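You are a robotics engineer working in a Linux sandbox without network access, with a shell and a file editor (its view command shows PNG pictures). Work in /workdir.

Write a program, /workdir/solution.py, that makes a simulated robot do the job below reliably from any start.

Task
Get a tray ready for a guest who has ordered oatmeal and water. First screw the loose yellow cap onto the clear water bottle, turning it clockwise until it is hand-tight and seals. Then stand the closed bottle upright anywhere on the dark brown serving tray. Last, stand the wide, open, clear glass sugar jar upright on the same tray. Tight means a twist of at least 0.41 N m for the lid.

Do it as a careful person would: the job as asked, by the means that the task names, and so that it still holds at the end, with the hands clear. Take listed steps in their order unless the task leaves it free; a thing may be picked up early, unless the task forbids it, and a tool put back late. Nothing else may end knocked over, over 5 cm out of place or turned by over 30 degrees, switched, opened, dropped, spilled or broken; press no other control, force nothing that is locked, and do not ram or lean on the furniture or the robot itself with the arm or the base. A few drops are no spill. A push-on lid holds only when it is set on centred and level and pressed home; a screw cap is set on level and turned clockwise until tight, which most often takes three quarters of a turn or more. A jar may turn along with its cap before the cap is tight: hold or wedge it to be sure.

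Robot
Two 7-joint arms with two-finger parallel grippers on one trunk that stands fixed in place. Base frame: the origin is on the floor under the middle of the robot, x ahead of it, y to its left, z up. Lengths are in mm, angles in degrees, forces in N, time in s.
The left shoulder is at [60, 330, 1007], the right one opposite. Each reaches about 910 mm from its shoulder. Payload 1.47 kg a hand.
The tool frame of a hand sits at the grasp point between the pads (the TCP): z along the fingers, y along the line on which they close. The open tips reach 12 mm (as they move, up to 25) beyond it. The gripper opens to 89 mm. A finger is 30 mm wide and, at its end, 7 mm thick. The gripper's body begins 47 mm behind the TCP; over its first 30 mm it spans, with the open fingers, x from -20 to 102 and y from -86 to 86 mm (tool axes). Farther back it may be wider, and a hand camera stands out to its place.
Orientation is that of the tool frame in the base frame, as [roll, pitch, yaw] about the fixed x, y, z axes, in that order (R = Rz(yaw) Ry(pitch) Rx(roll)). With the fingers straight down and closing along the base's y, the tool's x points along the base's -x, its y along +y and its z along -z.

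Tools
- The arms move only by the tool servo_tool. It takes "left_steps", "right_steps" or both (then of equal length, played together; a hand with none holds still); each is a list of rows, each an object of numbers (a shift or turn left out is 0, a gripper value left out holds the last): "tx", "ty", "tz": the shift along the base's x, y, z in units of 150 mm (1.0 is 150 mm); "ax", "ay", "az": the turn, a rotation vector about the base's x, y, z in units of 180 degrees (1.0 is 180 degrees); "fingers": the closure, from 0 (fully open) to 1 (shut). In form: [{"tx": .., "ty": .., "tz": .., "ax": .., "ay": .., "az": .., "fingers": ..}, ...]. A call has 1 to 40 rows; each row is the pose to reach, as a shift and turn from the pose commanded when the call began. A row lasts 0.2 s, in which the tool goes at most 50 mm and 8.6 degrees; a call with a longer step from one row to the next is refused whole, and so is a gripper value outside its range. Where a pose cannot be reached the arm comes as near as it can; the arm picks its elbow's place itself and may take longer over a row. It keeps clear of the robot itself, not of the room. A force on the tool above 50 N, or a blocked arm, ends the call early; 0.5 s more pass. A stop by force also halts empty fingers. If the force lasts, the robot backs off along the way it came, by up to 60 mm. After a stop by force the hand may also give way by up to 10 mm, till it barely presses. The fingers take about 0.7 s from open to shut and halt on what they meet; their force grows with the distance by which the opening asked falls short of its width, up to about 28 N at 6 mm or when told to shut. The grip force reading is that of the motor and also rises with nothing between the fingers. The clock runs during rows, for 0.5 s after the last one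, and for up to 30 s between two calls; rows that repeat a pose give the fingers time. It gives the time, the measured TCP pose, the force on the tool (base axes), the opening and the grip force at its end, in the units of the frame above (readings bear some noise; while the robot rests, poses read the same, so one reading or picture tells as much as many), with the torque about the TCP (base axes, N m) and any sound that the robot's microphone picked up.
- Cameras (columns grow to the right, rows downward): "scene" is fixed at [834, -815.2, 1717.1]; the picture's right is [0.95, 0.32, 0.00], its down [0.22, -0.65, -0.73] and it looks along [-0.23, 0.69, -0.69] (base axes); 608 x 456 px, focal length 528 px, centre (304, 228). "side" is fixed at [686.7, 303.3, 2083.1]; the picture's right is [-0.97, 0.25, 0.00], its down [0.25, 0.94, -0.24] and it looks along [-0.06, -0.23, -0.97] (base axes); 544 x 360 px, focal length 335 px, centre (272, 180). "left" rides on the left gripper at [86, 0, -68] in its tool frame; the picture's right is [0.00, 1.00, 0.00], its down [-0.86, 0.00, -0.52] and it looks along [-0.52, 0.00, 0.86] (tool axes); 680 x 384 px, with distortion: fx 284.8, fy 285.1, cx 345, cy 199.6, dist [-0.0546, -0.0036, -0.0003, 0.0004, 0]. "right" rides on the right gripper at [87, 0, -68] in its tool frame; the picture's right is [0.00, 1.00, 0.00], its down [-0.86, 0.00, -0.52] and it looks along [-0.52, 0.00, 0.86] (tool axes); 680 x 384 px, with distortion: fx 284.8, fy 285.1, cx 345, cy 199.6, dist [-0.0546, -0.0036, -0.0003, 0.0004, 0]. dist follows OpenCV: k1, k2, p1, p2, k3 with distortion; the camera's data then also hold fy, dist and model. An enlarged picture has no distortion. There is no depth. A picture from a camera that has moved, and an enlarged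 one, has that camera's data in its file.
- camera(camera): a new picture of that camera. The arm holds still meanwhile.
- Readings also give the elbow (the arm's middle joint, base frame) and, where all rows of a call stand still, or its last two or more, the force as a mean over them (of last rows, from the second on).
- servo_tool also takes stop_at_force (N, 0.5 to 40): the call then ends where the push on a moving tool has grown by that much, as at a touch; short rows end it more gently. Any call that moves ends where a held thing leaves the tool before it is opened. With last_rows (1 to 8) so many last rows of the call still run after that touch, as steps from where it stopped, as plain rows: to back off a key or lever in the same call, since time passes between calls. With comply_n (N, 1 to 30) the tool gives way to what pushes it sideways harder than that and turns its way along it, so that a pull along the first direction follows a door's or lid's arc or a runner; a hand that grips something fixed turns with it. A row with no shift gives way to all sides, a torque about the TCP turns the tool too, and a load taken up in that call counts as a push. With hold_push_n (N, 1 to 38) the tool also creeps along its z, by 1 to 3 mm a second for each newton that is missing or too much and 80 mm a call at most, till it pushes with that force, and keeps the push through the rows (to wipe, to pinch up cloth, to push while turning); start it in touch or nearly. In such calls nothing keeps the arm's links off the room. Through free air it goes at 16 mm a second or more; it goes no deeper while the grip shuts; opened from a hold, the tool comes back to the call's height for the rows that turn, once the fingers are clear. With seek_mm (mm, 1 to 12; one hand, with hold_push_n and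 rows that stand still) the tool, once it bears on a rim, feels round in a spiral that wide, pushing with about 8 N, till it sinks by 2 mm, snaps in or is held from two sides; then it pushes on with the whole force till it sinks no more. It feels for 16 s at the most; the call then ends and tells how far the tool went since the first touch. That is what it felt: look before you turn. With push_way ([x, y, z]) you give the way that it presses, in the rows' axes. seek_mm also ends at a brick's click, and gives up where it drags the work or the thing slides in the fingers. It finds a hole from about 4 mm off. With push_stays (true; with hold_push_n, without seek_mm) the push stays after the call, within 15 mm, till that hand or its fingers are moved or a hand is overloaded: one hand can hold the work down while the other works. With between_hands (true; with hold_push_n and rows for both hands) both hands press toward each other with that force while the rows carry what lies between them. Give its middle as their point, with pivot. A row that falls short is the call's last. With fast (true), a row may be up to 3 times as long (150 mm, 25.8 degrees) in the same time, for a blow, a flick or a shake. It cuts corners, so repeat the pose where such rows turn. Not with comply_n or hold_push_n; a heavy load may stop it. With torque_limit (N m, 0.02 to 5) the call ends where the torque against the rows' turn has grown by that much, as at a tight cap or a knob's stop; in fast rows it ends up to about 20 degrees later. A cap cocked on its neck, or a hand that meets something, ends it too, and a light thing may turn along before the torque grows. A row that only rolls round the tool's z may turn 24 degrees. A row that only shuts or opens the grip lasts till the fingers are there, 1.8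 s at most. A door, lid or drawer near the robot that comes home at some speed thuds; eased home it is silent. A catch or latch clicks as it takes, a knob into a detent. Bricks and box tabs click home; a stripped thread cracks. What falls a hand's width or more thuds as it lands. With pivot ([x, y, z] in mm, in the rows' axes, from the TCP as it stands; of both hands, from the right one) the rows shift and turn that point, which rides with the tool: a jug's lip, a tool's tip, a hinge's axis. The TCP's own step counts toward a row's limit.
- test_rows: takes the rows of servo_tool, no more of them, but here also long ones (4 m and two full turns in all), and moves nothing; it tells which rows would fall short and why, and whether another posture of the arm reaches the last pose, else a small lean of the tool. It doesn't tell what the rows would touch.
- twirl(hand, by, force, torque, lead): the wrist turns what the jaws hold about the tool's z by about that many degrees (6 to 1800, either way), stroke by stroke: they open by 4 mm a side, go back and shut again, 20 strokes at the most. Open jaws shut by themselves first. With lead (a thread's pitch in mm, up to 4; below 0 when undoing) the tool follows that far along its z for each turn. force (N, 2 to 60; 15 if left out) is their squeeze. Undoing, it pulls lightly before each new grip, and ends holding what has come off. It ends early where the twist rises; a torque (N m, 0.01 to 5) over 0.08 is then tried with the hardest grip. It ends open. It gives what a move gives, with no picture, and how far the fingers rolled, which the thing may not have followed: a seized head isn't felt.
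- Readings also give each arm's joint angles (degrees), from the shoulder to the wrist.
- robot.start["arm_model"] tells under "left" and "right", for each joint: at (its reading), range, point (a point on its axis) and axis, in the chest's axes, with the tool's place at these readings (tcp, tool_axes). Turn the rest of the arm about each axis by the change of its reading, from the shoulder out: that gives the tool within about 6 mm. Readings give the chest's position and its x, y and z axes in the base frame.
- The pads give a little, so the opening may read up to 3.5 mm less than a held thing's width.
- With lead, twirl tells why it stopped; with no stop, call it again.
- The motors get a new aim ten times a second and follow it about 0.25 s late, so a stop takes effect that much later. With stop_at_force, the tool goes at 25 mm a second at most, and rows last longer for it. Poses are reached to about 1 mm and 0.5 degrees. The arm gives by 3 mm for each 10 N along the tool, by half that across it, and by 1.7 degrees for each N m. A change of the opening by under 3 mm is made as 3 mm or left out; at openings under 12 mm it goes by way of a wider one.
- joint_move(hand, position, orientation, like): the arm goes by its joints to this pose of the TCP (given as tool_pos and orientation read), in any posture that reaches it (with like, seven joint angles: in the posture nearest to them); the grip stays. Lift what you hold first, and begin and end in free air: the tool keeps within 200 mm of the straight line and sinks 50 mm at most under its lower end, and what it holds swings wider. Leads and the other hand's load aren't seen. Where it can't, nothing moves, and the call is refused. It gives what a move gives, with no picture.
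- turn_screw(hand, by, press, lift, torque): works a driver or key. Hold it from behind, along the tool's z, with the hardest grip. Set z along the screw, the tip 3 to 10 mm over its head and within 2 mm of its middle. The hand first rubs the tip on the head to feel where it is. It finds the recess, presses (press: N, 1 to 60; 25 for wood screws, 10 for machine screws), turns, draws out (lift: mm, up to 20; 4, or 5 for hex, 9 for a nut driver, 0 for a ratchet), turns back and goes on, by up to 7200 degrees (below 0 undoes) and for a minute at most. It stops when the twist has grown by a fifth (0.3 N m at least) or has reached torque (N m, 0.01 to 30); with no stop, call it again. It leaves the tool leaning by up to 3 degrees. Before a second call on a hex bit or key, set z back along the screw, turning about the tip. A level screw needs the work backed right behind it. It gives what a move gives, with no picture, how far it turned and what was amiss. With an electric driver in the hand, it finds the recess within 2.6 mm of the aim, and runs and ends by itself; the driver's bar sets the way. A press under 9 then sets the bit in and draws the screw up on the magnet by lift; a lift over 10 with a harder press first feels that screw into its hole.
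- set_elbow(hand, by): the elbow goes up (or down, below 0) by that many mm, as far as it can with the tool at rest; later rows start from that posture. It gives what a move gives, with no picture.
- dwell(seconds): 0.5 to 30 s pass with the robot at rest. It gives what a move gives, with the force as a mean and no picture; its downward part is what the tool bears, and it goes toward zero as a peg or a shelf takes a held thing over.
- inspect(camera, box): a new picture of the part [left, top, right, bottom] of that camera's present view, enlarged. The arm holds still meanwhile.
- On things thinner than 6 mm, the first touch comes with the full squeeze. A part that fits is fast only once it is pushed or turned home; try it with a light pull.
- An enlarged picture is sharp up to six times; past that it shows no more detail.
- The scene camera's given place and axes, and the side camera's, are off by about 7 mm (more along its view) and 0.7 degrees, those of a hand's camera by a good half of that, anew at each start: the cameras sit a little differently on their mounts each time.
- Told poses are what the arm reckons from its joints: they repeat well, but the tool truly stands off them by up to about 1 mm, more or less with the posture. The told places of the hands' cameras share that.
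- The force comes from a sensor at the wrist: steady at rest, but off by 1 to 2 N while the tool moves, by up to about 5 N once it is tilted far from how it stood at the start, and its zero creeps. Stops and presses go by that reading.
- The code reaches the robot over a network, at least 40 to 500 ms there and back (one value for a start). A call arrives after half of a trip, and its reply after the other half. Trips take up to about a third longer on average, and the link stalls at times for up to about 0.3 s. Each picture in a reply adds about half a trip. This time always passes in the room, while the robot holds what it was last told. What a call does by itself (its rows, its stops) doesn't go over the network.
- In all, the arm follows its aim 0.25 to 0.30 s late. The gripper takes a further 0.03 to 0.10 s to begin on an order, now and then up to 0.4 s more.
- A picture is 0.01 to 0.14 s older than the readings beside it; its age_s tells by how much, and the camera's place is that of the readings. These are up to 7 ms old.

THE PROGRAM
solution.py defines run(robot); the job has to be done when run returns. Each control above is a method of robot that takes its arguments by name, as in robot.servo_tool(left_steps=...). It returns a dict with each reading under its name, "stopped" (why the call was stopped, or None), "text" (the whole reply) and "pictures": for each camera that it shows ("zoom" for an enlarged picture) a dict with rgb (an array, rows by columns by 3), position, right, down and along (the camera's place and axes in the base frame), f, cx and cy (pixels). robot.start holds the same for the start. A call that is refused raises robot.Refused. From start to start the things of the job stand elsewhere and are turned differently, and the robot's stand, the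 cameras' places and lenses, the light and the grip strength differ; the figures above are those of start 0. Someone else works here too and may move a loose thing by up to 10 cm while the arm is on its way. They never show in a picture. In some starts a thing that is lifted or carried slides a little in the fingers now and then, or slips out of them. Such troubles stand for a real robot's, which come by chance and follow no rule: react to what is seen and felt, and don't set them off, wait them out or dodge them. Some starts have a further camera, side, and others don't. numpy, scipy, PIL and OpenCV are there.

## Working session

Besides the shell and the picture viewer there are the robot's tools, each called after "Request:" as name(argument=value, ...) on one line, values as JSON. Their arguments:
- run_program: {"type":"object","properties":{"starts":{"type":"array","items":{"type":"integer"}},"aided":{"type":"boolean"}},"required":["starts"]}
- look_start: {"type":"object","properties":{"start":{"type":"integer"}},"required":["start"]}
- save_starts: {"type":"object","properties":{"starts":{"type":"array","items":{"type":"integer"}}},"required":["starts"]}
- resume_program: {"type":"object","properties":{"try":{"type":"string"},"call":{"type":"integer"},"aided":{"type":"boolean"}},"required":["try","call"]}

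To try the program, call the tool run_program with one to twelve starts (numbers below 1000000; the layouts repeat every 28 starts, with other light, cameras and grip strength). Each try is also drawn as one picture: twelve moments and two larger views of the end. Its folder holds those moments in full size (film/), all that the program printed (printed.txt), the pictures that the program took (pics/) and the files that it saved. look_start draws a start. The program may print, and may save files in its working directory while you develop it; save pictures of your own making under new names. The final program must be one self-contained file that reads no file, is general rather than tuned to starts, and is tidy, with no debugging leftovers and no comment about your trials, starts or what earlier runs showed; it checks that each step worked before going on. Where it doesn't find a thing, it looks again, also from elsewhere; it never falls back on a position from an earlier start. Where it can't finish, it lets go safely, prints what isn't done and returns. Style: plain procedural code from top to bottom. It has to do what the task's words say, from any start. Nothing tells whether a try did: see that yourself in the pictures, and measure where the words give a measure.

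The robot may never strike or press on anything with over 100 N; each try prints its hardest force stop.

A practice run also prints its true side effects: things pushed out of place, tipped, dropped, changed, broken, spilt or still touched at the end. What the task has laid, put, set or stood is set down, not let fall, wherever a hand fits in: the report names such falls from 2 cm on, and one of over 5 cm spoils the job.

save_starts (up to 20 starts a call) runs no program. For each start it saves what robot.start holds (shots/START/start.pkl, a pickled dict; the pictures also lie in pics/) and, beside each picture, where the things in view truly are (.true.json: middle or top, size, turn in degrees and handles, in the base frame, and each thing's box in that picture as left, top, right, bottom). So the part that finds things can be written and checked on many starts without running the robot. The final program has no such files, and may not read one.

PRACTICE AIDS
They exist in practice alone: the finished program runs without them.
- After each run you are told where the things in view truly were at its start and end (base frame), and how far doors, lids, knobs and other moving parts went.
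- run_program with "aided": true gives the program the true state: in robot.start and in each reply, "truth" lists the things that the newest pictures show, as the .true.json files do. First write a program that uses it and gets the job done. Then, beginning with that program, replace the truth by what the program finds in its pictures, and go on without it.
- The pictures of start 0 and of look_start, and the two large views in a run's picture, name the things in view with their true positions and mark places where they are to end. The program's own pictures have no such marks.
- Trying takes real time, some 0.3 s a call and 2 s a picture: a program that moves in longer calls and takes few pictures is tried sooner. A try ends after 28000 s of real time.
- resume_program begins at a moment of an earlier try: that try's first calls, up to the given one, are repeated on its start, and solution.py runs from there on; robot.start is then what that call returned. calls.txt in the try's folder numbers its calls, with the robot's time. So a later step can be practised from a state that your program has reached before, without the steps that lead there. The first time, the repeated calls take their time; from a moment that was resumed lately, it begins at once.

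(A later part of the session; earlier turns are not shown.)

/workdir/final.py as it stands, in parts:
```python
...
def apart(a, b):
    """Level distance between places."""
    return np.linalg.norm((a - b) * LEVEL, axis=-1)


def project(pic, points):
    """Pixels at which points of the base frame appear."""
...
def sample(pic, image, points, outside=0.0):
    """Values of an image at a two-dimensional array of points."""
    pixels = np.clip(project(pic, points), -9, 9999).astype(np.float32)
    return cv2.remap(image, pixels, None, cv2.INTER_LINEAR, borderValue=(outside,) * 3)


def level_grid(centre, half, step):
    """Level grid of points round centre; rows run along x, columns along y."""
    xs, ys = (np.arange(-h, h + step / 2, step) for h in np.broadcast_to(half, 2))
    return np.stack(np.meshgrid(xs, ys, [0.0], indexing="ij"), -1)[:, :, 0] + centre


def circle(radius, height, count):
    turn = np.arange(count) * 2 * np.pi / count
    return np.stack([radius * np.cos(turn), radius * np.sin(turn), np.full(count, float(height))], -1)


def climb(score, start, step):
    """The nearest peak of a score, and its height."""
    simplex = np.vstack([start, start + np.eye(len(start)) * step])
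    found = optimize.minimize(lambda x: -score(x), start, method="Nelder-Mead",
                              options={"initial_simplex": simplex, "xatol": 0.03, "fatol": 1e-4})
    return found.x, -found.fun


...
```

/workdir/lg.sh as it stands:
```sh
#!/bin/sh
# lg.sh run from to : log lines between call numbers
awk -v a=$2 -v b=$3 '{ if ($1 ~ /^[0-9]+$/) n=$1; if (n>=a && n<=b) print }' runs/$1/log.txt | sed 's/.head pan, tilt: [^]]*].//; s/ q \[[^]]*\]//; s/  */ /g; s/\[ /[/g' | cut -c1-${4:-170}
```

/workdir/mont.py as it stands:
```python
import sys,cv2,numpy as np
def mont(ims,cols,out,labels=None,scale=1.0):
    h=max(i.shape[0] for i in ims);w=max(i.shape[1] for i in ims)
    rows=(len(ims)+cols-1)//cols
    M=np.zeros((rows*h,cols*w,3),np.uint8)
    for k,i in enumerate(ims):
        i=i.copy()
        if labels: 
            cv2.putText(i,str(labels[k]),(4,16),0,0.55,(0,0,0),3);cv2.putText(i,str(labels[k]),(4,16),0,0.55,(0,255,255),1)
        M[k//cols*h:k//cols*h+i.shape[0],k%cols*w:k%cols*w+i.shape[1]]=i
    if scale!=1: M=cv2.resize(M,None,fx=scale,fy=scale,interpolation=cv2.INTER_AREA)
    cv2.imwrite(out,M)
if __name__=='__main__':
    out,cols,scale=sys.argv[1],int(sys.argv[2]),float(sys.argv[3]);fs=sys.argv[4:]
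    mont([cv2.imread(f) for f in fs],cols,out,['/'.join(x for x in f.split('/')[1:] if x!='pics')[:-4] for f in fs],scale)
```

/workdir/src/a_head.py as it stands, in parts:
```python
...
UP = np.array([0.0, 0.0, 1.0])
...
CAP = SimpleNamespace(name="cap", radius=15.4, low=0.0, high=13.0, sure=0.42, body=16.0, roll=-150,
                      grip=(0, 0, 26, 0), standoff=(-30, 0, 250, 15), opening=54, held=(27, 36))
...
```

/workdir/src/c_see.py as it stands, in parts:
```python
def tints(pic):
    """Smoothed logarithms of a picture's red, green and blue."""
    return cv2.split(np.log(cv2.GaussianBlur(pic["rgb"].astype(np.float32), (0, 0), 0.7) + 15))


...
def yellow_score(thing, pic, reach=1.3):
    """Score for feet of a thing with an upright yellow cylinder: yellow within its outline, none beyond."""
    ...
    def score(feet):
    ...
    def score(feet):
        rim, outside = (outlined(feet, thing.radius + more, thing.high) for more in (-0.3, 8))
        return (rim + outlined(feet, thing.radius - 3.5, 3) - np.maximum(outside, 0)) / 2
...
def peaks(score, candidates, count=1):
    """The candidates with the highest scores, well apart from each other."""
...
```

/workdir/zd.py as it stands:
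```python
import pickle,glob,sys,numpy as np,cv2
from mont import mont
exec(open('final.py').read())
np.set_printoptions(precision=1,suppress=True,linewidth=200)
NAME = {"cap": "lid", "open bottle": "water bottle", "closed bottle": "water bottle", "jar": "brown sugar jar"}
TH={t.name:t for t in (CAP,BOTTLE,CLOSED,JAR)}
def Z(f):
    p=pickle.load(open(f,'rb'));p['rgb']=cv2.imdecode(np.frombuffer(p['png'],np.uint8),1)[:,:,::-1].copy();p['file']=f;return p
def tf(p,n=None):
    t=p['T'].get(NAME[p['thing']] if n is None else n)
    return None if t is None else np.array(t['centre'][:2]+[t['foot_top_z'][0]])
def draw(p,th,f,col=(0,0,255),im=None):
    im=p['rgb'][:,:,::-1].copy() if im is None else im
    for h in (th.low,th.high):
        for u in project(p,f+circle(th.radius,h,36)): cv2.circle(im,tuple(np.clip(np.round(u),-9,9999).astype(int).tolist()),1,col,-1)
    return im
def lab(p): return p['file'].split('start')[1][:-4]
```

Request:
run_program(starts=[0,1,2,3,19,25], aided=true)

```text
start 0: the program ran to its end; ended at 353 s after 185 calls; force stops 0; side effects: none; picture: runs/015_start0/film.png
truly, at the start (base frame, mm): water bottle middle [677.0, -16.0, 971.0], turned -176.0 degrees; serving tray middle [692.0, 259.0, 874.0], turned 87.0 degrees; brown sugar jar middle [736.0, -426.0, 990.0], turned -146.0 degrees; lid middle [556.0, -116.0, 871.0], turned 179.0 degrees; foam bowl middle [749.0, -200.0, 1041.0], turned -6.0 degrees; foam bowl middle [749.0, -200.0, 1034.0], turned -6.0 degrees; foam bowl middle [749.0, -200.0, 1028.0], turned -6.0 degrees; foam bowl middle [749.0, -200.0, 1021.0], turned -6.0 degrees; foam bowl middle [749.0, -200.0, 1015.0], turned -6.0 degrees; foam bowl middle [749.0, -200.0, 1008.0],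 turned -6.0 degrees
truly, at the end (base frame, mm): water bottle middle [563.0, -34.0, 971.0], turned -174.0 degrees; serving tray middle [692.0, 259.0, 874.0], turned 87.0 degrees; brown sugar jar middle [736.0, -426.0, 990.0], turned -146.0 degrees; lid middle [557.0, -39.0, 1084.0], turned -4.0 degrees; foam bowl middle [749.0, -200.0, 1041.0], turned -6.0 degrees; foam bowl middle [749.0, -200.0, 1034.0], turned -6.0 degrees; foam bowl middle [749.0, -200.0, 1028.0], turned -6.0 degrees; foam bowl middle [749.0, -200.0, 1021.0], turned -6.0 degrees; foam bowl middle [749.0, -200.0, 1015.0], turned -6.0 degrees; foam bowl middle [749.0, -200.0, 1008.0], turned -6.0 degrees; foam bowl middle [749.0, -200.0, 1002.0], turned -6.0 degrees; foam bowl middle [749.0, -200.0, 996.0], turned -6.0 degrees; foam bowl middle [749.0, -200.0, 989.0], turned -6.0 degrees; foam bowl middle [749.0, -200.0, 983.0], turned -6.0 degrees; foam bowl middle [749.0, -200.0, 976.0], turned -6.0 degrees; foam bowl middle [749.0, -200.0, 970.0], turned -6.0 degrees
truly, parts that move: fruit rings knob turns from 0 (shut) to 360 (open) degrees: 0 at the start, 0 to 0 on the way, 0 at the end; berry flakes knob turns from 0 (shut) to 360 (open) degrees: 0 at the start, 0 to 0 on the way, 0 at the end
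Not done: screw the cap onto the bottle, stand the bottle on the tray, stand the jar on the tray. Reason: the cap does not take the thread.

start 1: the program ran to its end; ended at 532 s after 317 calls; force stops 0; side effects: none; picture: runs/015_start1/film.png
truly, at the start (base frame, mm): water bottle middle [545.0, -179.0, 965.0], turned -102.0 degrees; serving tray middle [668.0, 264.0, 868.0], turned -91.0 degrees; brown sugar jar middle [773.0, -391.0, 984.0], turned -105.0 degrees
truly, at the end (base frame, mm): water bottle middle [674.0, 359.0, 973.0], turned -52.0 degrees; serving tray middle [668.0, 264.0, 868.0], turned -91.0 degrees; brown sugar jar middle [670.0, 200.0, 922.0], turned -74.0 degrees; lid middle [674.0, 359.0, 1077.0], turned -58.0 degrees; fruit rings knob middle [919.0, 396.0, 1074.0], turned to 0.0 degrees (shut 0.0, open 360.0); foam bowl middle [755.0, -198.0, 1035.0], turned -6.0 degrees; berry flakes knob middle [916.0, 231.0, 1074.0], turned to 0.0 degrees (shut 0.0, open 360.0); foam bowl middle [754.0, -198.0, 1028.0], turned -6.0 degrees; foam bowl middle [754.0, -198.0, 1022.0], turned -6.0 degrees; foam bowl middle [754.0, -198.0, 1015.0], turned -6.0 degrees; foam bowl middle [754.0, -198.0, 1009.0], turned -6.0 degrees; foam bowl middle [754.0, -198.0, 1002.0], turned -6.0 degrees; foam bowl middle [754.0, -198.0, 996.0], turned -6.0 degrees; foam bowl middle [754.0, -198.0, 990.0], turned -6.0 degrees; apple middle [702.0, 698.0, 1117.0], turned -148.0 degrees; foam bowl middle [754.0, -198.0, 983.0], turned -6.0 degrees
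truly, parts that move: fruit rings knob turns from 0 (shut) to 360 (open) degrees: 0 at the start, 0 to 0 on the way, 0 at the end; berry flakes knob turns from 0 (shut) to 360 (open) degrees: 0 at the start, 0 to 0 on the way, 0 at the end; raisin flakes knob turns from 0 (shut) to 360 (open) degrees: 0 at the start, 0 to 0 on the way, 0 at the end; oatmeal kettle dial turns from 0 (shut) to 140 (open) degrees: 70 at the start, 70 to 70 on the way, 70 at the end

start 2: the program ran to its end; ended at 550 s after 311 calls; force stops 0; side effects: none; picture: runs/015_start2/film.png
truly, at the start (base frame, mm): water bottle middle [699.0, 89.0, 964.0], turned -3.0 degrees; serving tray middle [640.0, 425.0, 867.0], turned 87.0 degrees; brown sugar jar middle [772.0, -345.0, 983.0], turned 64.0 degrees; lid middle [589.0, -34.0, 864.0], turned -178.0 degrees; foam bowl middle [787.0, -106.0, 1033.0], turned -3.0 degrees; foam bowl middle [787.0, -106.0, 1027.0], turned -3.0 degrees; foam bowl middle [787.0, -106.0, 1021.0], turned -3.0 degrees; foam bowl middle [787.0, -106.0, 1014.0], turned -3.0 degrees; foam bowl middle [787.0, -106.0, 1008.0], turned -3.0 degrees; foam bowl middle [787.0, -106.0, 1001.0], turned -3.0 degrees
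truly, at the end (base frame, mm): water bottle middle [648.0, 523.0, 972.0], turned 33.0 degrees; serving tray middle [640.0, 425.0, 867.0], turned 87.0 degrees; brown sugar jar middle [641.0, 364.0, 921.0], turned 118.0 degrees; lid middle [648.0, 523.0, 1076.0], turned -36.0 degrees; berry flakes knob middle [922.0, 333.0, 1073.0], turned to 0.0 degrees (shut 0.0, open 360.0); fruit rings knob middle [915.0, 497.0, 1073.0], turned to 0.0 degrees (shut 0.0, open 360.0); oatmeal kettle lid middle [887.0, -682.0, 1191.0], turned to -0.0 degrees (shut 0.0, open 100.0); raisin flakes knob middle [929.0, 168.0, 1073.0], turned to 0.0 degrees (shut 0.0, open 360.0); foam bowl middle [787.0, -106.0, 1033.0], turned -3.0 degrees; oatmeal kettle dial middle [728.0, -689.0, 897.0], turned to 70.0 degrees (shut 0.0, open 140.0); foam bowl middle [787.0, -106.0, 1027.0], turned -3.0 degrees; foam bowl middle [787.0, -106.0, 1021.0], turned -3.0 degrees
truly, parts that move: berry flakes knob turns from 0 (shut) to 360 (open) degrees: 0 at the start, 0 to 0 on the way, 0 at the end; fruit rings knob turns from 0 (shut) to 360 (open) degrees: 0 at the start, 0 to 0 on the way, 0 at the end; raisin flakes knob turns from 0 (shut) to 360 (open) degrees: 0 at the start, 0 to 0 on the way, 0 at the end; oatmeal kettle dial turns from 0 (shut) to 140 (open) degrees: 70 at the start, 70 to 70 on the way, 70 at the end; oatmeal kettle lid turns from 0 (shut) to 100 (open) degrees: -0 at the start, -0 to -0 on the way, -0 at the end

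start 3: the program ran to its end; ended at 426 s after 229 calls; force stops 0; side effects: none; picture: runs/015_start3/film.png
truly, at the start (base frame, mm): water bottle middle [674.0, -61.0, 981.0], turned -164.0 degrees; serving tray middle [692.0, 275.0, 883.0], turned 82.0 degrees; brown sugar jar middle [665.0, -495.0, 999.0], turned 12.0 degrees; lid middle [536.0, -165.0, 881.0], turned 173.0 degrees; foam bowl middle [719.0, -268.0, 1050.0], turned -12.0 degrees; foam bowl middle [719.0, -268.0, 1044.0], turned -12.0 degrees; foam bowl middle [719.0, -268.0, 1037.0], turned -12.0 degrees; foam bowl middle [719.0, -268.0, 1031.0], turned -12.0 degrees; foam bowl middle [719.0, -268.0, 1024.0], turned -12.0 degrees; foam bowl middle [719.0, -268.0, 1018.0], turned -12.0 degrees; foam bowl middle [719.0, -268.0, 1011.0], turned -12.0 degrees
truly, at the end (base frame, mm): water bottle middle [710.0, 371.0, 989.0], turned -131.0 degrees; serving tray middle [692.0, 275.0, 883.0], turned 82.0 degrees; brown sugar jar middle [689.0, 214.0, 937.0], turned 73.0 degrees; lid middle [710.0, 371.0, 1092.0], turned -44.0 degrees; foam bowl middle [719.0, -268.0, 1050.0], turned -12.0 degrees; apple middle [759.0, 628.0, 1133.0], turned -154.0 degrees; foam bowl middle [719.0, -268.0, 1044.0], turned -12.0 degrees; foam bowl middle [719.0, -268.0, 1037.0], turned -12.0 degrees; foam bowl middle [719.0, -268.0, 1031.0], turned -12.0 degrees; foam bowl middle [719.0, -268.0, 1024.0], turned -12.0 degrees; foam bowl middle [719.0, -268.0, 1018.0], turned -12.0 degrees; foam bowl middle [719.0, -268.0, 1011.0], turned -12.0 degrees; fruit rings knob middle [945.0, 306.0, 1089.0], turned to 0.0 degrees (shut 0.0, open 360.0); foam bowl middle [719.0, -268.0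, 1005.0], turned -12.0 degrees; foam bowl middle [719.0, -268.0, 999.0], turned -12.0 degrees; foam bowl middle [719.0, -268.0, 992.0], turned -12.0 degrees
truly, parts that move: fruit rings knob turns from 0 (shut) to 360 (open) degrees: 0 at the start, 0 to 0 on the way, 0 at the end; berry flakes knob turns from 0 (shut) to 360 (open) degrees: 0 at the start, 0 to 0 on the way, 0 at the end; raisin flakes knob turns from 0 (shut) to 360 (open) degrees: 0 at the start, 0 to 0 on the way, 0 at the end; oatmeal kettle lid turns from 0 (shut) to 100 (open) degrees: -0 at the start, -0 to -0 on the way, -0 at the end; oatmeal kettle dial turns from 0 (shut) to 140 (open) degrees: 70 at the start, 70 to 70 on the way, 70 at the end

start 19: the program ran to its end; ended at 494 s after 287 calls; force stops 0; side effects: none; picture: runs/015_start19/film.png
truly, at the start (base frame, mm): water bottle middle [721.0, 154.0, 961.0], turned -109.0 degrees; serving tray middle [590.0, 499.0, 864.0], turned 105.0 degrees; brown sugar jar middle [727.0, -308.0, 980.0], turned -73.0 degrees; lid middle [542.0, -26.0, 861.0], turned -175.0 degrees; foam bowl middle [744.0, -87.0, 1031.0], turned 0.0 degrees; foam bowl middle [744.0, -87.0, 1024.0], turned 0.0 degrees; foam bowl middle [744.0, -87.0, 1018.0], turned 0.0 degrees; foam bowl middle [744.0, -87.0, 1011.0], turned 0.0 degrees; foam bowl middle [744.0, -87.0, 1005.0], turned 0.0 degrees; foam bowl middle [744.0, -87.0, 999.0], turned 0.0 degrees; foam bowl middle [744.0, -87.0, 992.0], turned 0.0 degrees; foam bowl middle [744.0, -87.0, 986.0], turned 0.0 degrees; foam bowl middle [744.0, -87.0, 979.0], turned 0.0 degrees; foam bowl middle [744.0, -87.0, 973.0], turned 0.0 degrees; foam bowl middle [744.0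, -87.0, 967.0], turned 0.0 degrees; foam bowl middle [744.0, -87.0, 960.0], turned 0.0 degrees
truly, at the end (base frame, mm): water bottle middle [567.0, 593.0, 969.0], turned -78.0 degrees; serving tray middle [590.0, 499.0, 864.0], turned 105.0 degrees; brown sugar jar middle [612.0, 440.0, 918.0], turned -5.0 degrees; lid middle [567.0, 593.0, 1073.0], turned -14.0 degrees; berry flakes knob middle [856.0, 358.0, 1070.0], turned to 0.0 degrees (shut 0.0, open 360.0); fruit rings knob middle [841.0, 522.0, 1070.0], turned to 0.0 degrees (shut 0.0, open 360.0); raisin flakes knob middle [872.0, 193.0, 1070.0], turned to 0.0 degrees (shut 0.0, open 360.0); oatmeal kettle dial middle [714.0, -672.0, 894.0], turned to 70.0 degrees (shut 0.0, open 140.0); foam bowl middle [744.0, -87.0, 1031.0], turned 0.0 degrees; foam bowl middle [744.0, -87.0, 1024.0], turned 0.0 degrees; foam bowl middle [744.0, -87.0, 1018.0], turned 0.0 degrees; bowl riser middle [753.0, -187.0, 890.0], turned -85.0 degrees; foam bowl middle [744.0, -87.0, 1011.0], turned 0.0 degrees
truly, parts that move: berry flakes knob turns from 0 (shut) to 360 (open) degrees: 0 at the start, 0 to 0 on the way, 0 at the end; fruit rings knob turns from 0 (shut) to 360 (open) degrees: 0 at the start, 0 to 0 on the way, 0 at the end; raisin flakes knob turns from 0 (shut) to 360 (open) degrees: 0 at the start, 0 to 0 on the way, 0 at the end; oatmeal kettle dial turns from 0 (shut) to 140 (open) degrees: 70 at the start, 70 to 70 on the way, 70 at the end; oatmeal kettle lid turns from 0 (shut) to 100 (open) degrees: -0 at the start, -0 to -0 on the way, -0 at the end

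start 25: the program ran to its end; ended at 519 s after 332 calls; force stops 0; side effects: none; picture: runs/015_start25/film.png
truly, at the start (base frame, mm): water bottle middle [659.0, -258.0, 977.0], turned -42.0 degrees; serving tray middle [714.0, 423.0, 879.0], turned 101.0 degrees; brown sugar jar middle [889.0, -425.0, 995.0], turned -71.0 degrees
truly, at the end (base frame, mm): water bottle middle [699.0, 514.0, 985.0], turned 28.0 degrees; serving tray middle [714.0, 423.0, 879.0], turned 101.0 degrees; brown sugar jar middle [734.0, 359.0, 933.0], turned -24.0 degrees; lid middle [699.0, 514.0, 1088.0], turned -38.0 degrees; foam bowl middle [852.0, -195.0, 1046.0], turned -2.0 degrees; foam bowl middle [852.0, -195.0, 1040.0], turned -2.0 degrees; foam bowl middle [852.0, -195.0, 1033.0], turned -2.0 degrees; fruit rings knob middle [969.0, 411.0, 1085.0], turned to 0.0 degrees (shut 0.0, open 360.0); foam bowl middle [852.0, -195.0, 1027.0], turned -2.0 degrees; foam bowl middle [852.0, -195.0, 1020.0], turned -2.0 degrees; foam bowl middle [852.0, -195.0, 1014.0], turned -2.0 degrees; berry flakes knob middle [979.0, 246.0, 1085.0], turned to 0.0 degrees (shut 0.0, open 360.0); apple middle [728.0, 694.0, 1129.0], turned -144.0 degrees; foam bowl middle [852.0, -195.0, 1007.0], turned -2.0 degrees; foam bowl middle [852.0, -195.0, 1001.0], turned -2.0 degrees; foam bowl middle [852.0, -195.0, 995.0], turned -2.0 degrees
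truly, parts that move: fruit rings knob turns from 0 (shut) to 360 (open) degrees: 0 at the start, 0 to 0 on the way, 0 at the end; berry flakes knob turns from 0 (shut) to 360 (open) degrees: 0 at the start, 0 to 0 on the way, 0 at the end; raisin flakes knob turns from 0 (shut) to 360 (open) degrees: 0 at the start, 0 to 0 on the way, 0 at the end; oatmeal kettle lid turns from 0 (shut) to 100 (open) degrees: -0 at the start, -0 to -0 on the way, -0 at the end; oatmeal kettle dial turns from 0 (shut) to 140 (open) degrees: 70 at the start, 70 to 70 on the way, 70 at the end
```

```bash
cd /workdir && ./lg.sh 015_start0 0 300 250 | grep -A22 -m1 "screw_on/move" | sed 's/close_bottle\///; s/screw_on\///'; echo; grep -h "screw_on/seat_cap R" runs/015_start{1,2,3,19,25}/log.txt | sed 's/.*seat_cap R//; s/ q \[[^]]*\]//' | cut -c1-330
```

```text
93 t135 move R [555.7 -189. 1067.3] F [0. -0.2 0.1] Mz 0.0 w 0.0 15.0 ['heard: thud', 'stopped in row 14 (right hand): the held thing left the tool']
94 t137 set_opening R [555.9 -188.5 1067.4] F [0.2 0. -0.1] Mz -0.01 w 54.0 0.1 
95 t139 rise/move R [555.7 -189.1 1107. ] F [0.2 0.2 -0.3] Mz -0.01 w 54.0 0.0 
96 t143 park/go_above R [555.6 -189. 1229.8] F [-0.2 -0.1 -1.1] Mz -0.01 w 54.0 0.0 
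97 t144 park/go_above R [517.2 -440.8 1230.3] F [-1.6 -0.3 -1.8] Mz 0.04 w 54.0 0.0 
98 t146 release/set_opening L [561.9 -34. 964.8] F [0.8 -0.4 1.6] Mz -0.02 w 88.8 0.2 
99 t148 release/move L [501. 9.9 1042.3] F [1.3 -0.3 1.9] Mz -0.06 w 88.8 0.1 
100 t151 release/move L [440.9 53.6 1119.7] F [0.6 -0.4 1.7] Mz -0.01 w 88.8 0.1 
102 SEE release left closed bottle NONE q 0.37 [563. -35.9 864.9] exp [-0.6 -0.6 0. ] err [-0. -0.9 -0.1]
103 t153 park/go_above L [440.4 53. 1229.7] F [0.4 -0.2 0.6] Mz -0.01 w 88.8 0.0 
104 t155 park/go_above L [531.8 399.9 1229.9] F [-0.2 0.7 0.4] Mz -0.05 w 88.8 0.1 
105 t157 search/go_above R [474.6 -36.6 1229.6] F [0.7 0.1 -0.8] Mz 0.01 w 54.0 0.1 
107 SEE search right open bottle ok q 0.58 [564.1 -33. 864.9] exp [1.4 -1.3 0. ] err [1.1 1. -0.1]
108 t159 search/go_above R [465.8 -191.2 1229.8] F [0.3 0.2 -1. ] Mz -0.02 w 54.0 0.1 
110 SEE search right cap ok q 0.74 [518.6 -201.1 864.9] exp [-1.6 -0.1 0. ] err [1.6 2.9 -0.1]
111 t162 grasp/set_opening R [466.1 -189. 1229.6] F [0.2 0. -1. ] Mz 0.0 w 54.0 0.1 
112 t167 grasp/move R [489. -209. 1141.8] F [0.1 0.1 -0.4] Mz -0.01 w 54.0 0.1 
114 SEE grasp right cap ok q 0.72 [516.8 -202.8 864.9] exp [-1.8 -1.7 0. ] err [-0.2 1.2 -0.1]
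115 t170 grasp/move R [499.5 -208.4 1039.7] F [-0.1 0.1 0. ] Mz 0.0 w 54.0 0.1 
117 SEE grasp right cap ok q 0.72 [517. -203.3 864.9] exp [0.2 -0.4 0. ] err [0. 0.7 -0.1]
118 t173 grasp/move R [508.8 -205.4 966.1] F [-0.2 0.4 0. ] Mz -0.01 w 54.0 0.1 
120 SEE grasp right cap ok q 0.72 [516.9 -203.7 864.9] exp [-0.1 -0.4 0. ] err [-0.1 0.3 -0.1]
121 t177 grasp/move R [516.6 -203.3 895. ] F [-0.1 0.1 0.1] Mz 0.0 w 54.0 0.0 

 [ 562.1 -279.5 1088.6] F [-4.4 -1.7  3.4] Mz -0.02 w 31.3 27.9 ['the right tool went since the first touch: [2.3, 1.1, -0.2]']
 [ 588.9  -97.1 1089.7] F [-0.2  1.9  5.3] Mz 0.02 w 31.2 28.2 ['the right tool went since the first touch: [-1.8, -2.5, -0.1]']
 [ 555.1  -53.9 1107.4] F [-0.2  4.7  5.1] Mz 0.03 w 31.2 27.1 ['the right tool went since the first touch: [-1.0, -4.8, 0.3]']
 [ 542.1   -8.1 1087.2] F [-1.3  6.   4.6] Mz -0.02 w 31.7 28.4 ['the right tool went since the first touch: [-0.4, -2.2, 0.1]']
 [ 624.1 -178.2 1100.2] F [-0.5  0.1  0.9] Mz 0.02 w 31.3 27.9 ['the right tool went since the first touch: [1.2, 1.5, -6.4]', 'stopped in row 5 (right hand): it sank and bears again, or is held from two sides']
```

```bash
cd /workdir
grep "TRUE lid" runs/015_start0/log.txt | sed 's/  */ /g' | sed -n 1,16p | tr '\n' ';'; echo; for s in 0 1 2 3 19 25; do echo "== $s"; grep -E "carry/move.*(TOUCH|left the tool)|SAG|REFUSED|NONE|out of|carry/rise.*TOUCH|TRAY" runs/015_start$s/log.txt | sed 's/ q \[[^]]*\]//; s/  */ /g; s/\[ /[/g; s/ Mz [^ ]*//; s/stopped in row//; s/ exp \[[^]]*\]//' | cut -c1-125 | head -14; done
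```

```text
 TRUE lid [ 556. -116. 865. 0.] yaw 179.0; TRUE lid [ 556. -116. 869. 0.] yaw 179.0; TRUE lid [ 556. -116. 888. 0.] yaw 179.0; TRUE lid [ 552. -225. 889. 1.] yaw 168.0; TRUE lid [ 549. -333. 889. 1.] yaw 155.0; TRUE lid [ 545. -442. 889. 0.] yaw 142.0; TRUE lid [ 517. -204. 865. 180.] yaw -21.0; TRUE lid [ 517. -204. 869. 180.] yaw -21.0; TRUE lid [ 517. -203. 888. 179.] yaw -21.0; TRUE lid [ 529. -323. 889. 180.] yaw -36.0; TRUE lid [ 543. -440. 889. 180.] yaw -50.0; TRUE lid [ 561. -85. 1103. 180.] yaw -11.0; TRUE lid [ 563. -36. 1101. 180.] yaw -6.0; TRUE lid [ 560. -34. 1085. 180.] yaw -6.0; TRUE lid [ 561. -34. 1078. 180.] yaw -6.0; TRUE lid [ 556. -32. 1078. 180.] yaw -6.0;
== 0
TRAY [696.5 258.2 866.1 86.7] q 0.59
49 t75 hold_bottle/carry/move L [676.6 -17.3 992.5] F [1.1 -0.2 0.3] w 60.5 27.4 [' 7 (left hand): TOUCH']
102 SEE release left closed bottle NONE q 0.37 [563. -35.9 864.9] err [-0. -0.9 -0.1]
182 t347 let_go/move R [555.7 -39.7 1173.3] F [-0.2 0.4 0.1] w 61.2 0.1 ['right hand out of reach, approached as far as the a
== 1
TRAY [670.3 265. 858.4 88.8] q 0.69
TRAY [670.2 264.6 858.8 88.9] q 0.71
129 t234 bring/carry/move L [562.3 -277.4 981.5] F [-1. 0.4 -0.4] w 61.3 27.8 [' 7 (left hand): TOUCH']
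TRAY [670.1 265.1 858.4 88.8] q 0.72
186 t329 bring/carry/move R [769.9 -450.7 1031.3] F [0. -0.7 -2.5] w 8.1 28.3 [' 6 (right hand): TOUCH']
192 SEE release right jar NONE q 0.32 [775.4 -395.3 858.6] err [-0.6 2.7 -70.4]
199 SEE grasp right jar NONE q 0.45 [773.2 -399.6 943.3] err [-2.8 -1.6 14.3]
217 t366 bring/carry/move R [771.6 -456.5 1040.4] F [0. -0.7 -3. ] w 11.1 4.4 [' 7 (right hand): TOUCH']
222 SEE release right jar NONE q 0.34 [787.3 -413.9 858.6] err [2.3 -4.9 -70.4]
226 SEE grasp right jar NONE q 0.41 [784.5 -407.1 952.4] err [-0.5 1.9 23.4]
 SAG jar 9.0 9
 SAG jar 9.0 10
 SAG jar 12.0 10
 SAG jar 6.0 0
== 2
TRAY [642.9 428. 858.7 87. ] q 0.66
TRAY [642.9 428.1 858.6 87. ] q 0.67
119 t226 bring/carry/move L [593.4 -95.3 963.9] F [1.4 0. -1.2] w 59.3 27.3 [' 4 (left hand): TOUCH']
139 t254 bring/carry/move L [593.3 -96.1 990.1] F [1.3 0.5 -4.1] w 59.3 28.0 [' 10 (left hand): TOUCH']
159 t283 bring/carry/move L [598.4 -99.2 968.5] F [1.6 0.8 -0.8] w 59.3 26.8 [' 5 (left hand): TOUCH']
 SAG closed bottle 9.0 10
 SAG closed bottle 7.5 9
 SAG closed bottle 9.0 10
 SAG closed bottle 18.0 17
TRAY [643.3 427.4 858.4 87. ] q 0.66
 SAG jar 4.5 1
TRAY [643.2 427.8 858.7 87. ] q 0.66
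275 t486 bring/carry/move L [570.4 -69.4 963.2] F [0.2 1. -1. ] w 9.1 28.0 [' 6 (left hand): TOUCH']
 SAG jar 4.5 0
== 3
TRAY [695.8 276.2 874.6 81.9] q 0.63
TRAY [696. 276.7 874.3 81.9] q 0.63
TRAY [695.8 276.3 874.3 81.9] q 0.66
 SAG jar 6.0 3
TRAY [695.9 276.5 874.2 82. ] q 0.65
 SAG jar 15.0 2
 SAG jar 6.0 1
TRAY [696.1 276.2 874.4 82. ] q 0.59
== 19
TRAY [590.2 500.4 854.5 105.4] q 0.67
11 SEE search right open bottle NONE q 0.06 [622.4 -254.8 854.5] err [-98.6 -408.8 -0.5]
12 SEE search right open bottle NONE q 0.08 [568.3 -42.6 854.5] err [-152.7 -196.6 -0.5]
13 SEE search right open bottle NONE q 0.10 [540.7 -57.3 854.5] err [-180.3 -211.3 -0.5]
16 SEE search right open bottle NONE q 0.08 [520. 4.5 854.5] err [-201. -149.5 -0.5]
17 SEE search right open bottle NONE q 0.10 [520.1 -13. 854.5] err [-200.9 -167. -0.5]
18 SEE search right open bottle NONE q 0.07 [537.4 11.5 854.5] err [-183.6 -142.5 -0.5]
21 SEE search right open bottle NONE q 0.09 [658.1 25.3 854.5] err [-62.9 -128.7 -0.5]
22 SEE search right open bottle NONE q 0.08 [630.5 23.1 854.5] err [-90.5 -130.9 -0.5]
23 SEE search right open bottle NONE q 0.06 [547.1 -114. 854.5] err [-173.9 -268. -0.5]
46 t57 close_bottle/carry/move R [550.1 -129.6 904.5] F [0.1 0.2 -0.1] w 5.5 2.6 [' 23 (right hand): the held thing left the 
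76 t108 close_bottle/carry/move R [558. -280.4 905.2] F [-0.3 0.2 -0.2] w 0.0 19.8 [' 12 (right hand): the held thing left th
TRAY [590.3 500.6 854.6 105.4] q 0.69
 SAG closed bottle 0.0 5
== 25
TRAY [717.9 420.9 869.8 101.1] q 0.59
10 SEE search right open bottle NONE q 0.07 [689.5 -179.8 869.8] err [30.5 78.2 -0.2]
11 SEE search right open bottle NONE q 0.08 [645.3 -100.8 869.8] err [-13.7 157.2 -0.2]
12 SEE search right open bottle NONE q 0.15 [913. -377.7 869.8] err [254. -119.7 -0.2]
75 t103 close_bottle/carry/move R [655.5 -250.1 920.1] F [-0.2 0.1 0.6] w 0.0 20.9 [' 5 (right hand): the held thing left the
122 t173 hold_bottle/carry/move L [642.6 41.4 977.3] F [0.4 -3.3 -1.4] w 61.3 27.6 [' 4 (left hand): TOUCH']
TRAY [718.2 420.4 869.4 100.9] q 0.59
TRAY [718.1 421.3 869.3 101. ] q 0.58
248 t381 bring/carry/move R [882.1 -481.5 1064.6] F [-0.5 0. -4.1] w 8.9 27.6 [' 7 (right hand): TOUCH']
254 SEE release right jar NONE q 0.30 [902.1 -432. 870.2] err [12.1 -2. -69.8]
258 SEE grasp right jar NONE q 0.41 [888.9 -432.9 964.6] err [-1.1 -2.9 24.6]
 SAG jar 4.5 4
 SAG jar 4.5 4
 SAG jar 1.5 5
```

```bash
cd /workdir && cat > t1.py <<'E'
from zd import *
ims=[];L=[]
fs=['015_start0/z110','015_start0/z114','015_start0/z117','015_start0/z120']
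fs+=[f[5:-4] for f in sorted(glob.glob('runs/015_start0/z1[3-6]*.pkl')) if pickle.load(open(f,'rb'))['thing']=='cap'][:1]
fs+=['014_start0/z011','014_start0/z015','014_start0/z018','014_start0/z021','014_start0/z027']
fs+=['014_start2/z011','014_start19/z031','014_start25/z097','014_start2/z021','014_start19/z043']
for f in fs:
    p=Z('runs/%s.pkl'%f); im=p['rgb'][:,:,::-1].copy()
    c=project(p,tf(p)+UP*6).astype(int);im=im[max(c[1]-110,0):c[1]+110,c[0]-130:c[0]+130]
    ims.append(im);L.append(f[9:])
mont(ims,5,'m1.png',L)
E
python3 t1.py
```

```text
(no output)
```

View /workdir/m1.png

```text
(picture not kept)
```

```bash
cd /workdir && cat > t2.py <<'E'
from zd import *
R={0:[],1:[]}
for f in sorted(glob.glob('runs/01[345]_*/z*.pkl')):
    p=pickle.load(open(f,'rb'))
    if p['thing']=='cap' and tf(p) is not None and apart(tf(p),p['foot'])<16 and np.linalg.norm(p['position']-tf(p))>145:
        p=Z(f);S=yellow_score(CAP,p);b=peaks(S,level_grid(p['foot'],14,1))[0]
        b[:2],q=climb(lambda x:S(np.r_[x,b[2]])[0],b[:2],.7)
        if q<.42: continue
        rim,inside=sample(p,tints(p)[0],[b+circle(r,CAP.high,24) for r in (14,10.5)])
        R[int(p['T']['lid']['tilt']>90)].append(np.median(rim-inside))
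for k in R: print(k,len(R[k]),np.round(100*np.percentile(R[k],[0,50,100])))
E
python3 t2.py; sed -n 1,40p kin.py | cut -c1-150; ./lg.sh 015_start25 0 400 200 | grep -A12 -m1 "screw_on/move" | sed 's/close_bottle\///; s/screw_on\///'
```

```text
0 92 [-10.  -3.   1.]
1 4 [37. 38. 39.]
import numpy as np,pickle
from scipy.spatial.transform import Rotation as Rot
from scipy.optimize import least_squares
def fk(m,q,pts=False):
    R=np.eye(3);t=np.zeros(3);P=[];A=[]
    for p,a,d in zip(np.array(m['point']),np.array(m['axis']),np.radians(np.array(q)-m['at'])):
        P.append(R@p+t+[0,0,1007]);A.append(R@a)
        r=Rot.from_rotvec(a/np.linalg.norm(a)*d).as_matrix()
        t=t+R@(p-r@p);R=R@r
    pos=R@m['tcp']+t+[0,0,1007];ax=R@np.array(m['tool_axes']).T
    return (pos,ax,np.array(P),np.array(A)) if pts else (pos,ax)
def ik(m,pos,R,q0,n=60):
    q=np.array(q0,float);lo,hi=np.array(m['range']).T
    for i in range(n):
        p,r,P,A=fk(m,q,True)
        e=np.r_[(pos-p)/300,Rot.from_matrix(R@r.T).as_rotvec()]
        if np.linalg.norm(e)<1e-3:break
        J=np.vstack([np.cross(A,p-P).T/300,A.T])
        dq=J.T@np.linalg.solve(J@J.T+2e-3*np.eye(6),e)
        dq*=min(1,0.25/np.abs(dq).max())
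        q=np.clip(q+np.degrees(dq),lo+2,hi-2)
    return q,np.linalg.norm(e)*300
def axes(head,tilt,roll=0):
    # camera ahead/on top at roll 0; tilt from straight down toward heading
    return (Rot.from_euler('z',head,degrees=True)*Rot.from_euler('y',-tilt,degrees=True)*Rot.from_euler('x',180,degrees=True)*Rot.from_euler('z',roll,
M=pickle.load(open('/workdir/shots/0/start.pkl','rb'))['arm_model']
166 t235 move R [633. -228.8 1133.8] F [-0.6 -0.2 0. ] Mz 0.0 w 31.3 27.7 
 TRUE lid [628. -181. 1108. 0.] yaw 166.0
167 t237 seat_cap/move R [626.1 -180.3 1131.7] F [-0.5 -0.2 0.4] Mz 0.0 w 31.3 27.5 
169 SEE seat_cap right open bottle ok q 0.45 [625.5 -179.5 870.2] exp [-0.4 0.7 0. ] err [1.5 -0.5 0.2]
170 SEE seat_cap right cap ok q 0.70 [628.5 -181.1 1106.2] exp [2.5 -0.8 -1. ] err [0.5 -0.1 -1.8]
 TRUE lid [625. -181. 1088. 0.] yaw 166.0
171 t239 seat_cap/move R [623.4 -179.6 1111.5] F [-0.5 0. 0.5] Mz 0.0 w 31.3 27.8 
 TRUE lid [624. -181. 1083. 0.] yaw 166.0
172 t242 seat_cap/lower/move R [623. -179.9 1106.5] F [-0.7 0.2 1.3] Mz 0.01 w 31.3 27.7 ['stopped in row 10 (right hand): TOUCH']
 TRUE lid [625. -179. 1077. 0.] yaw 166.0
173 t246 seat_cap R [624.1 -178.2 1100.2] F [-0.5 0.1 0.9] Mz 0.02 w 31.3 27.9 ['the right tool went since the first touch: [1.2, 1.5, -6.4]', 'stopped in row 5 (right hand): it 
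174 t248 seat_cap/set_opening R [624.1 -178.2 1100.3] F [-0.1 0.2 0.6] Mz 0.0 w 46.4 0.1 
175 t249 seat_cap/move R [625.2 -179.7 1102.4] F [-0.4 0.5 0.1] Mz 0.0 w 46.4 0.2 
```

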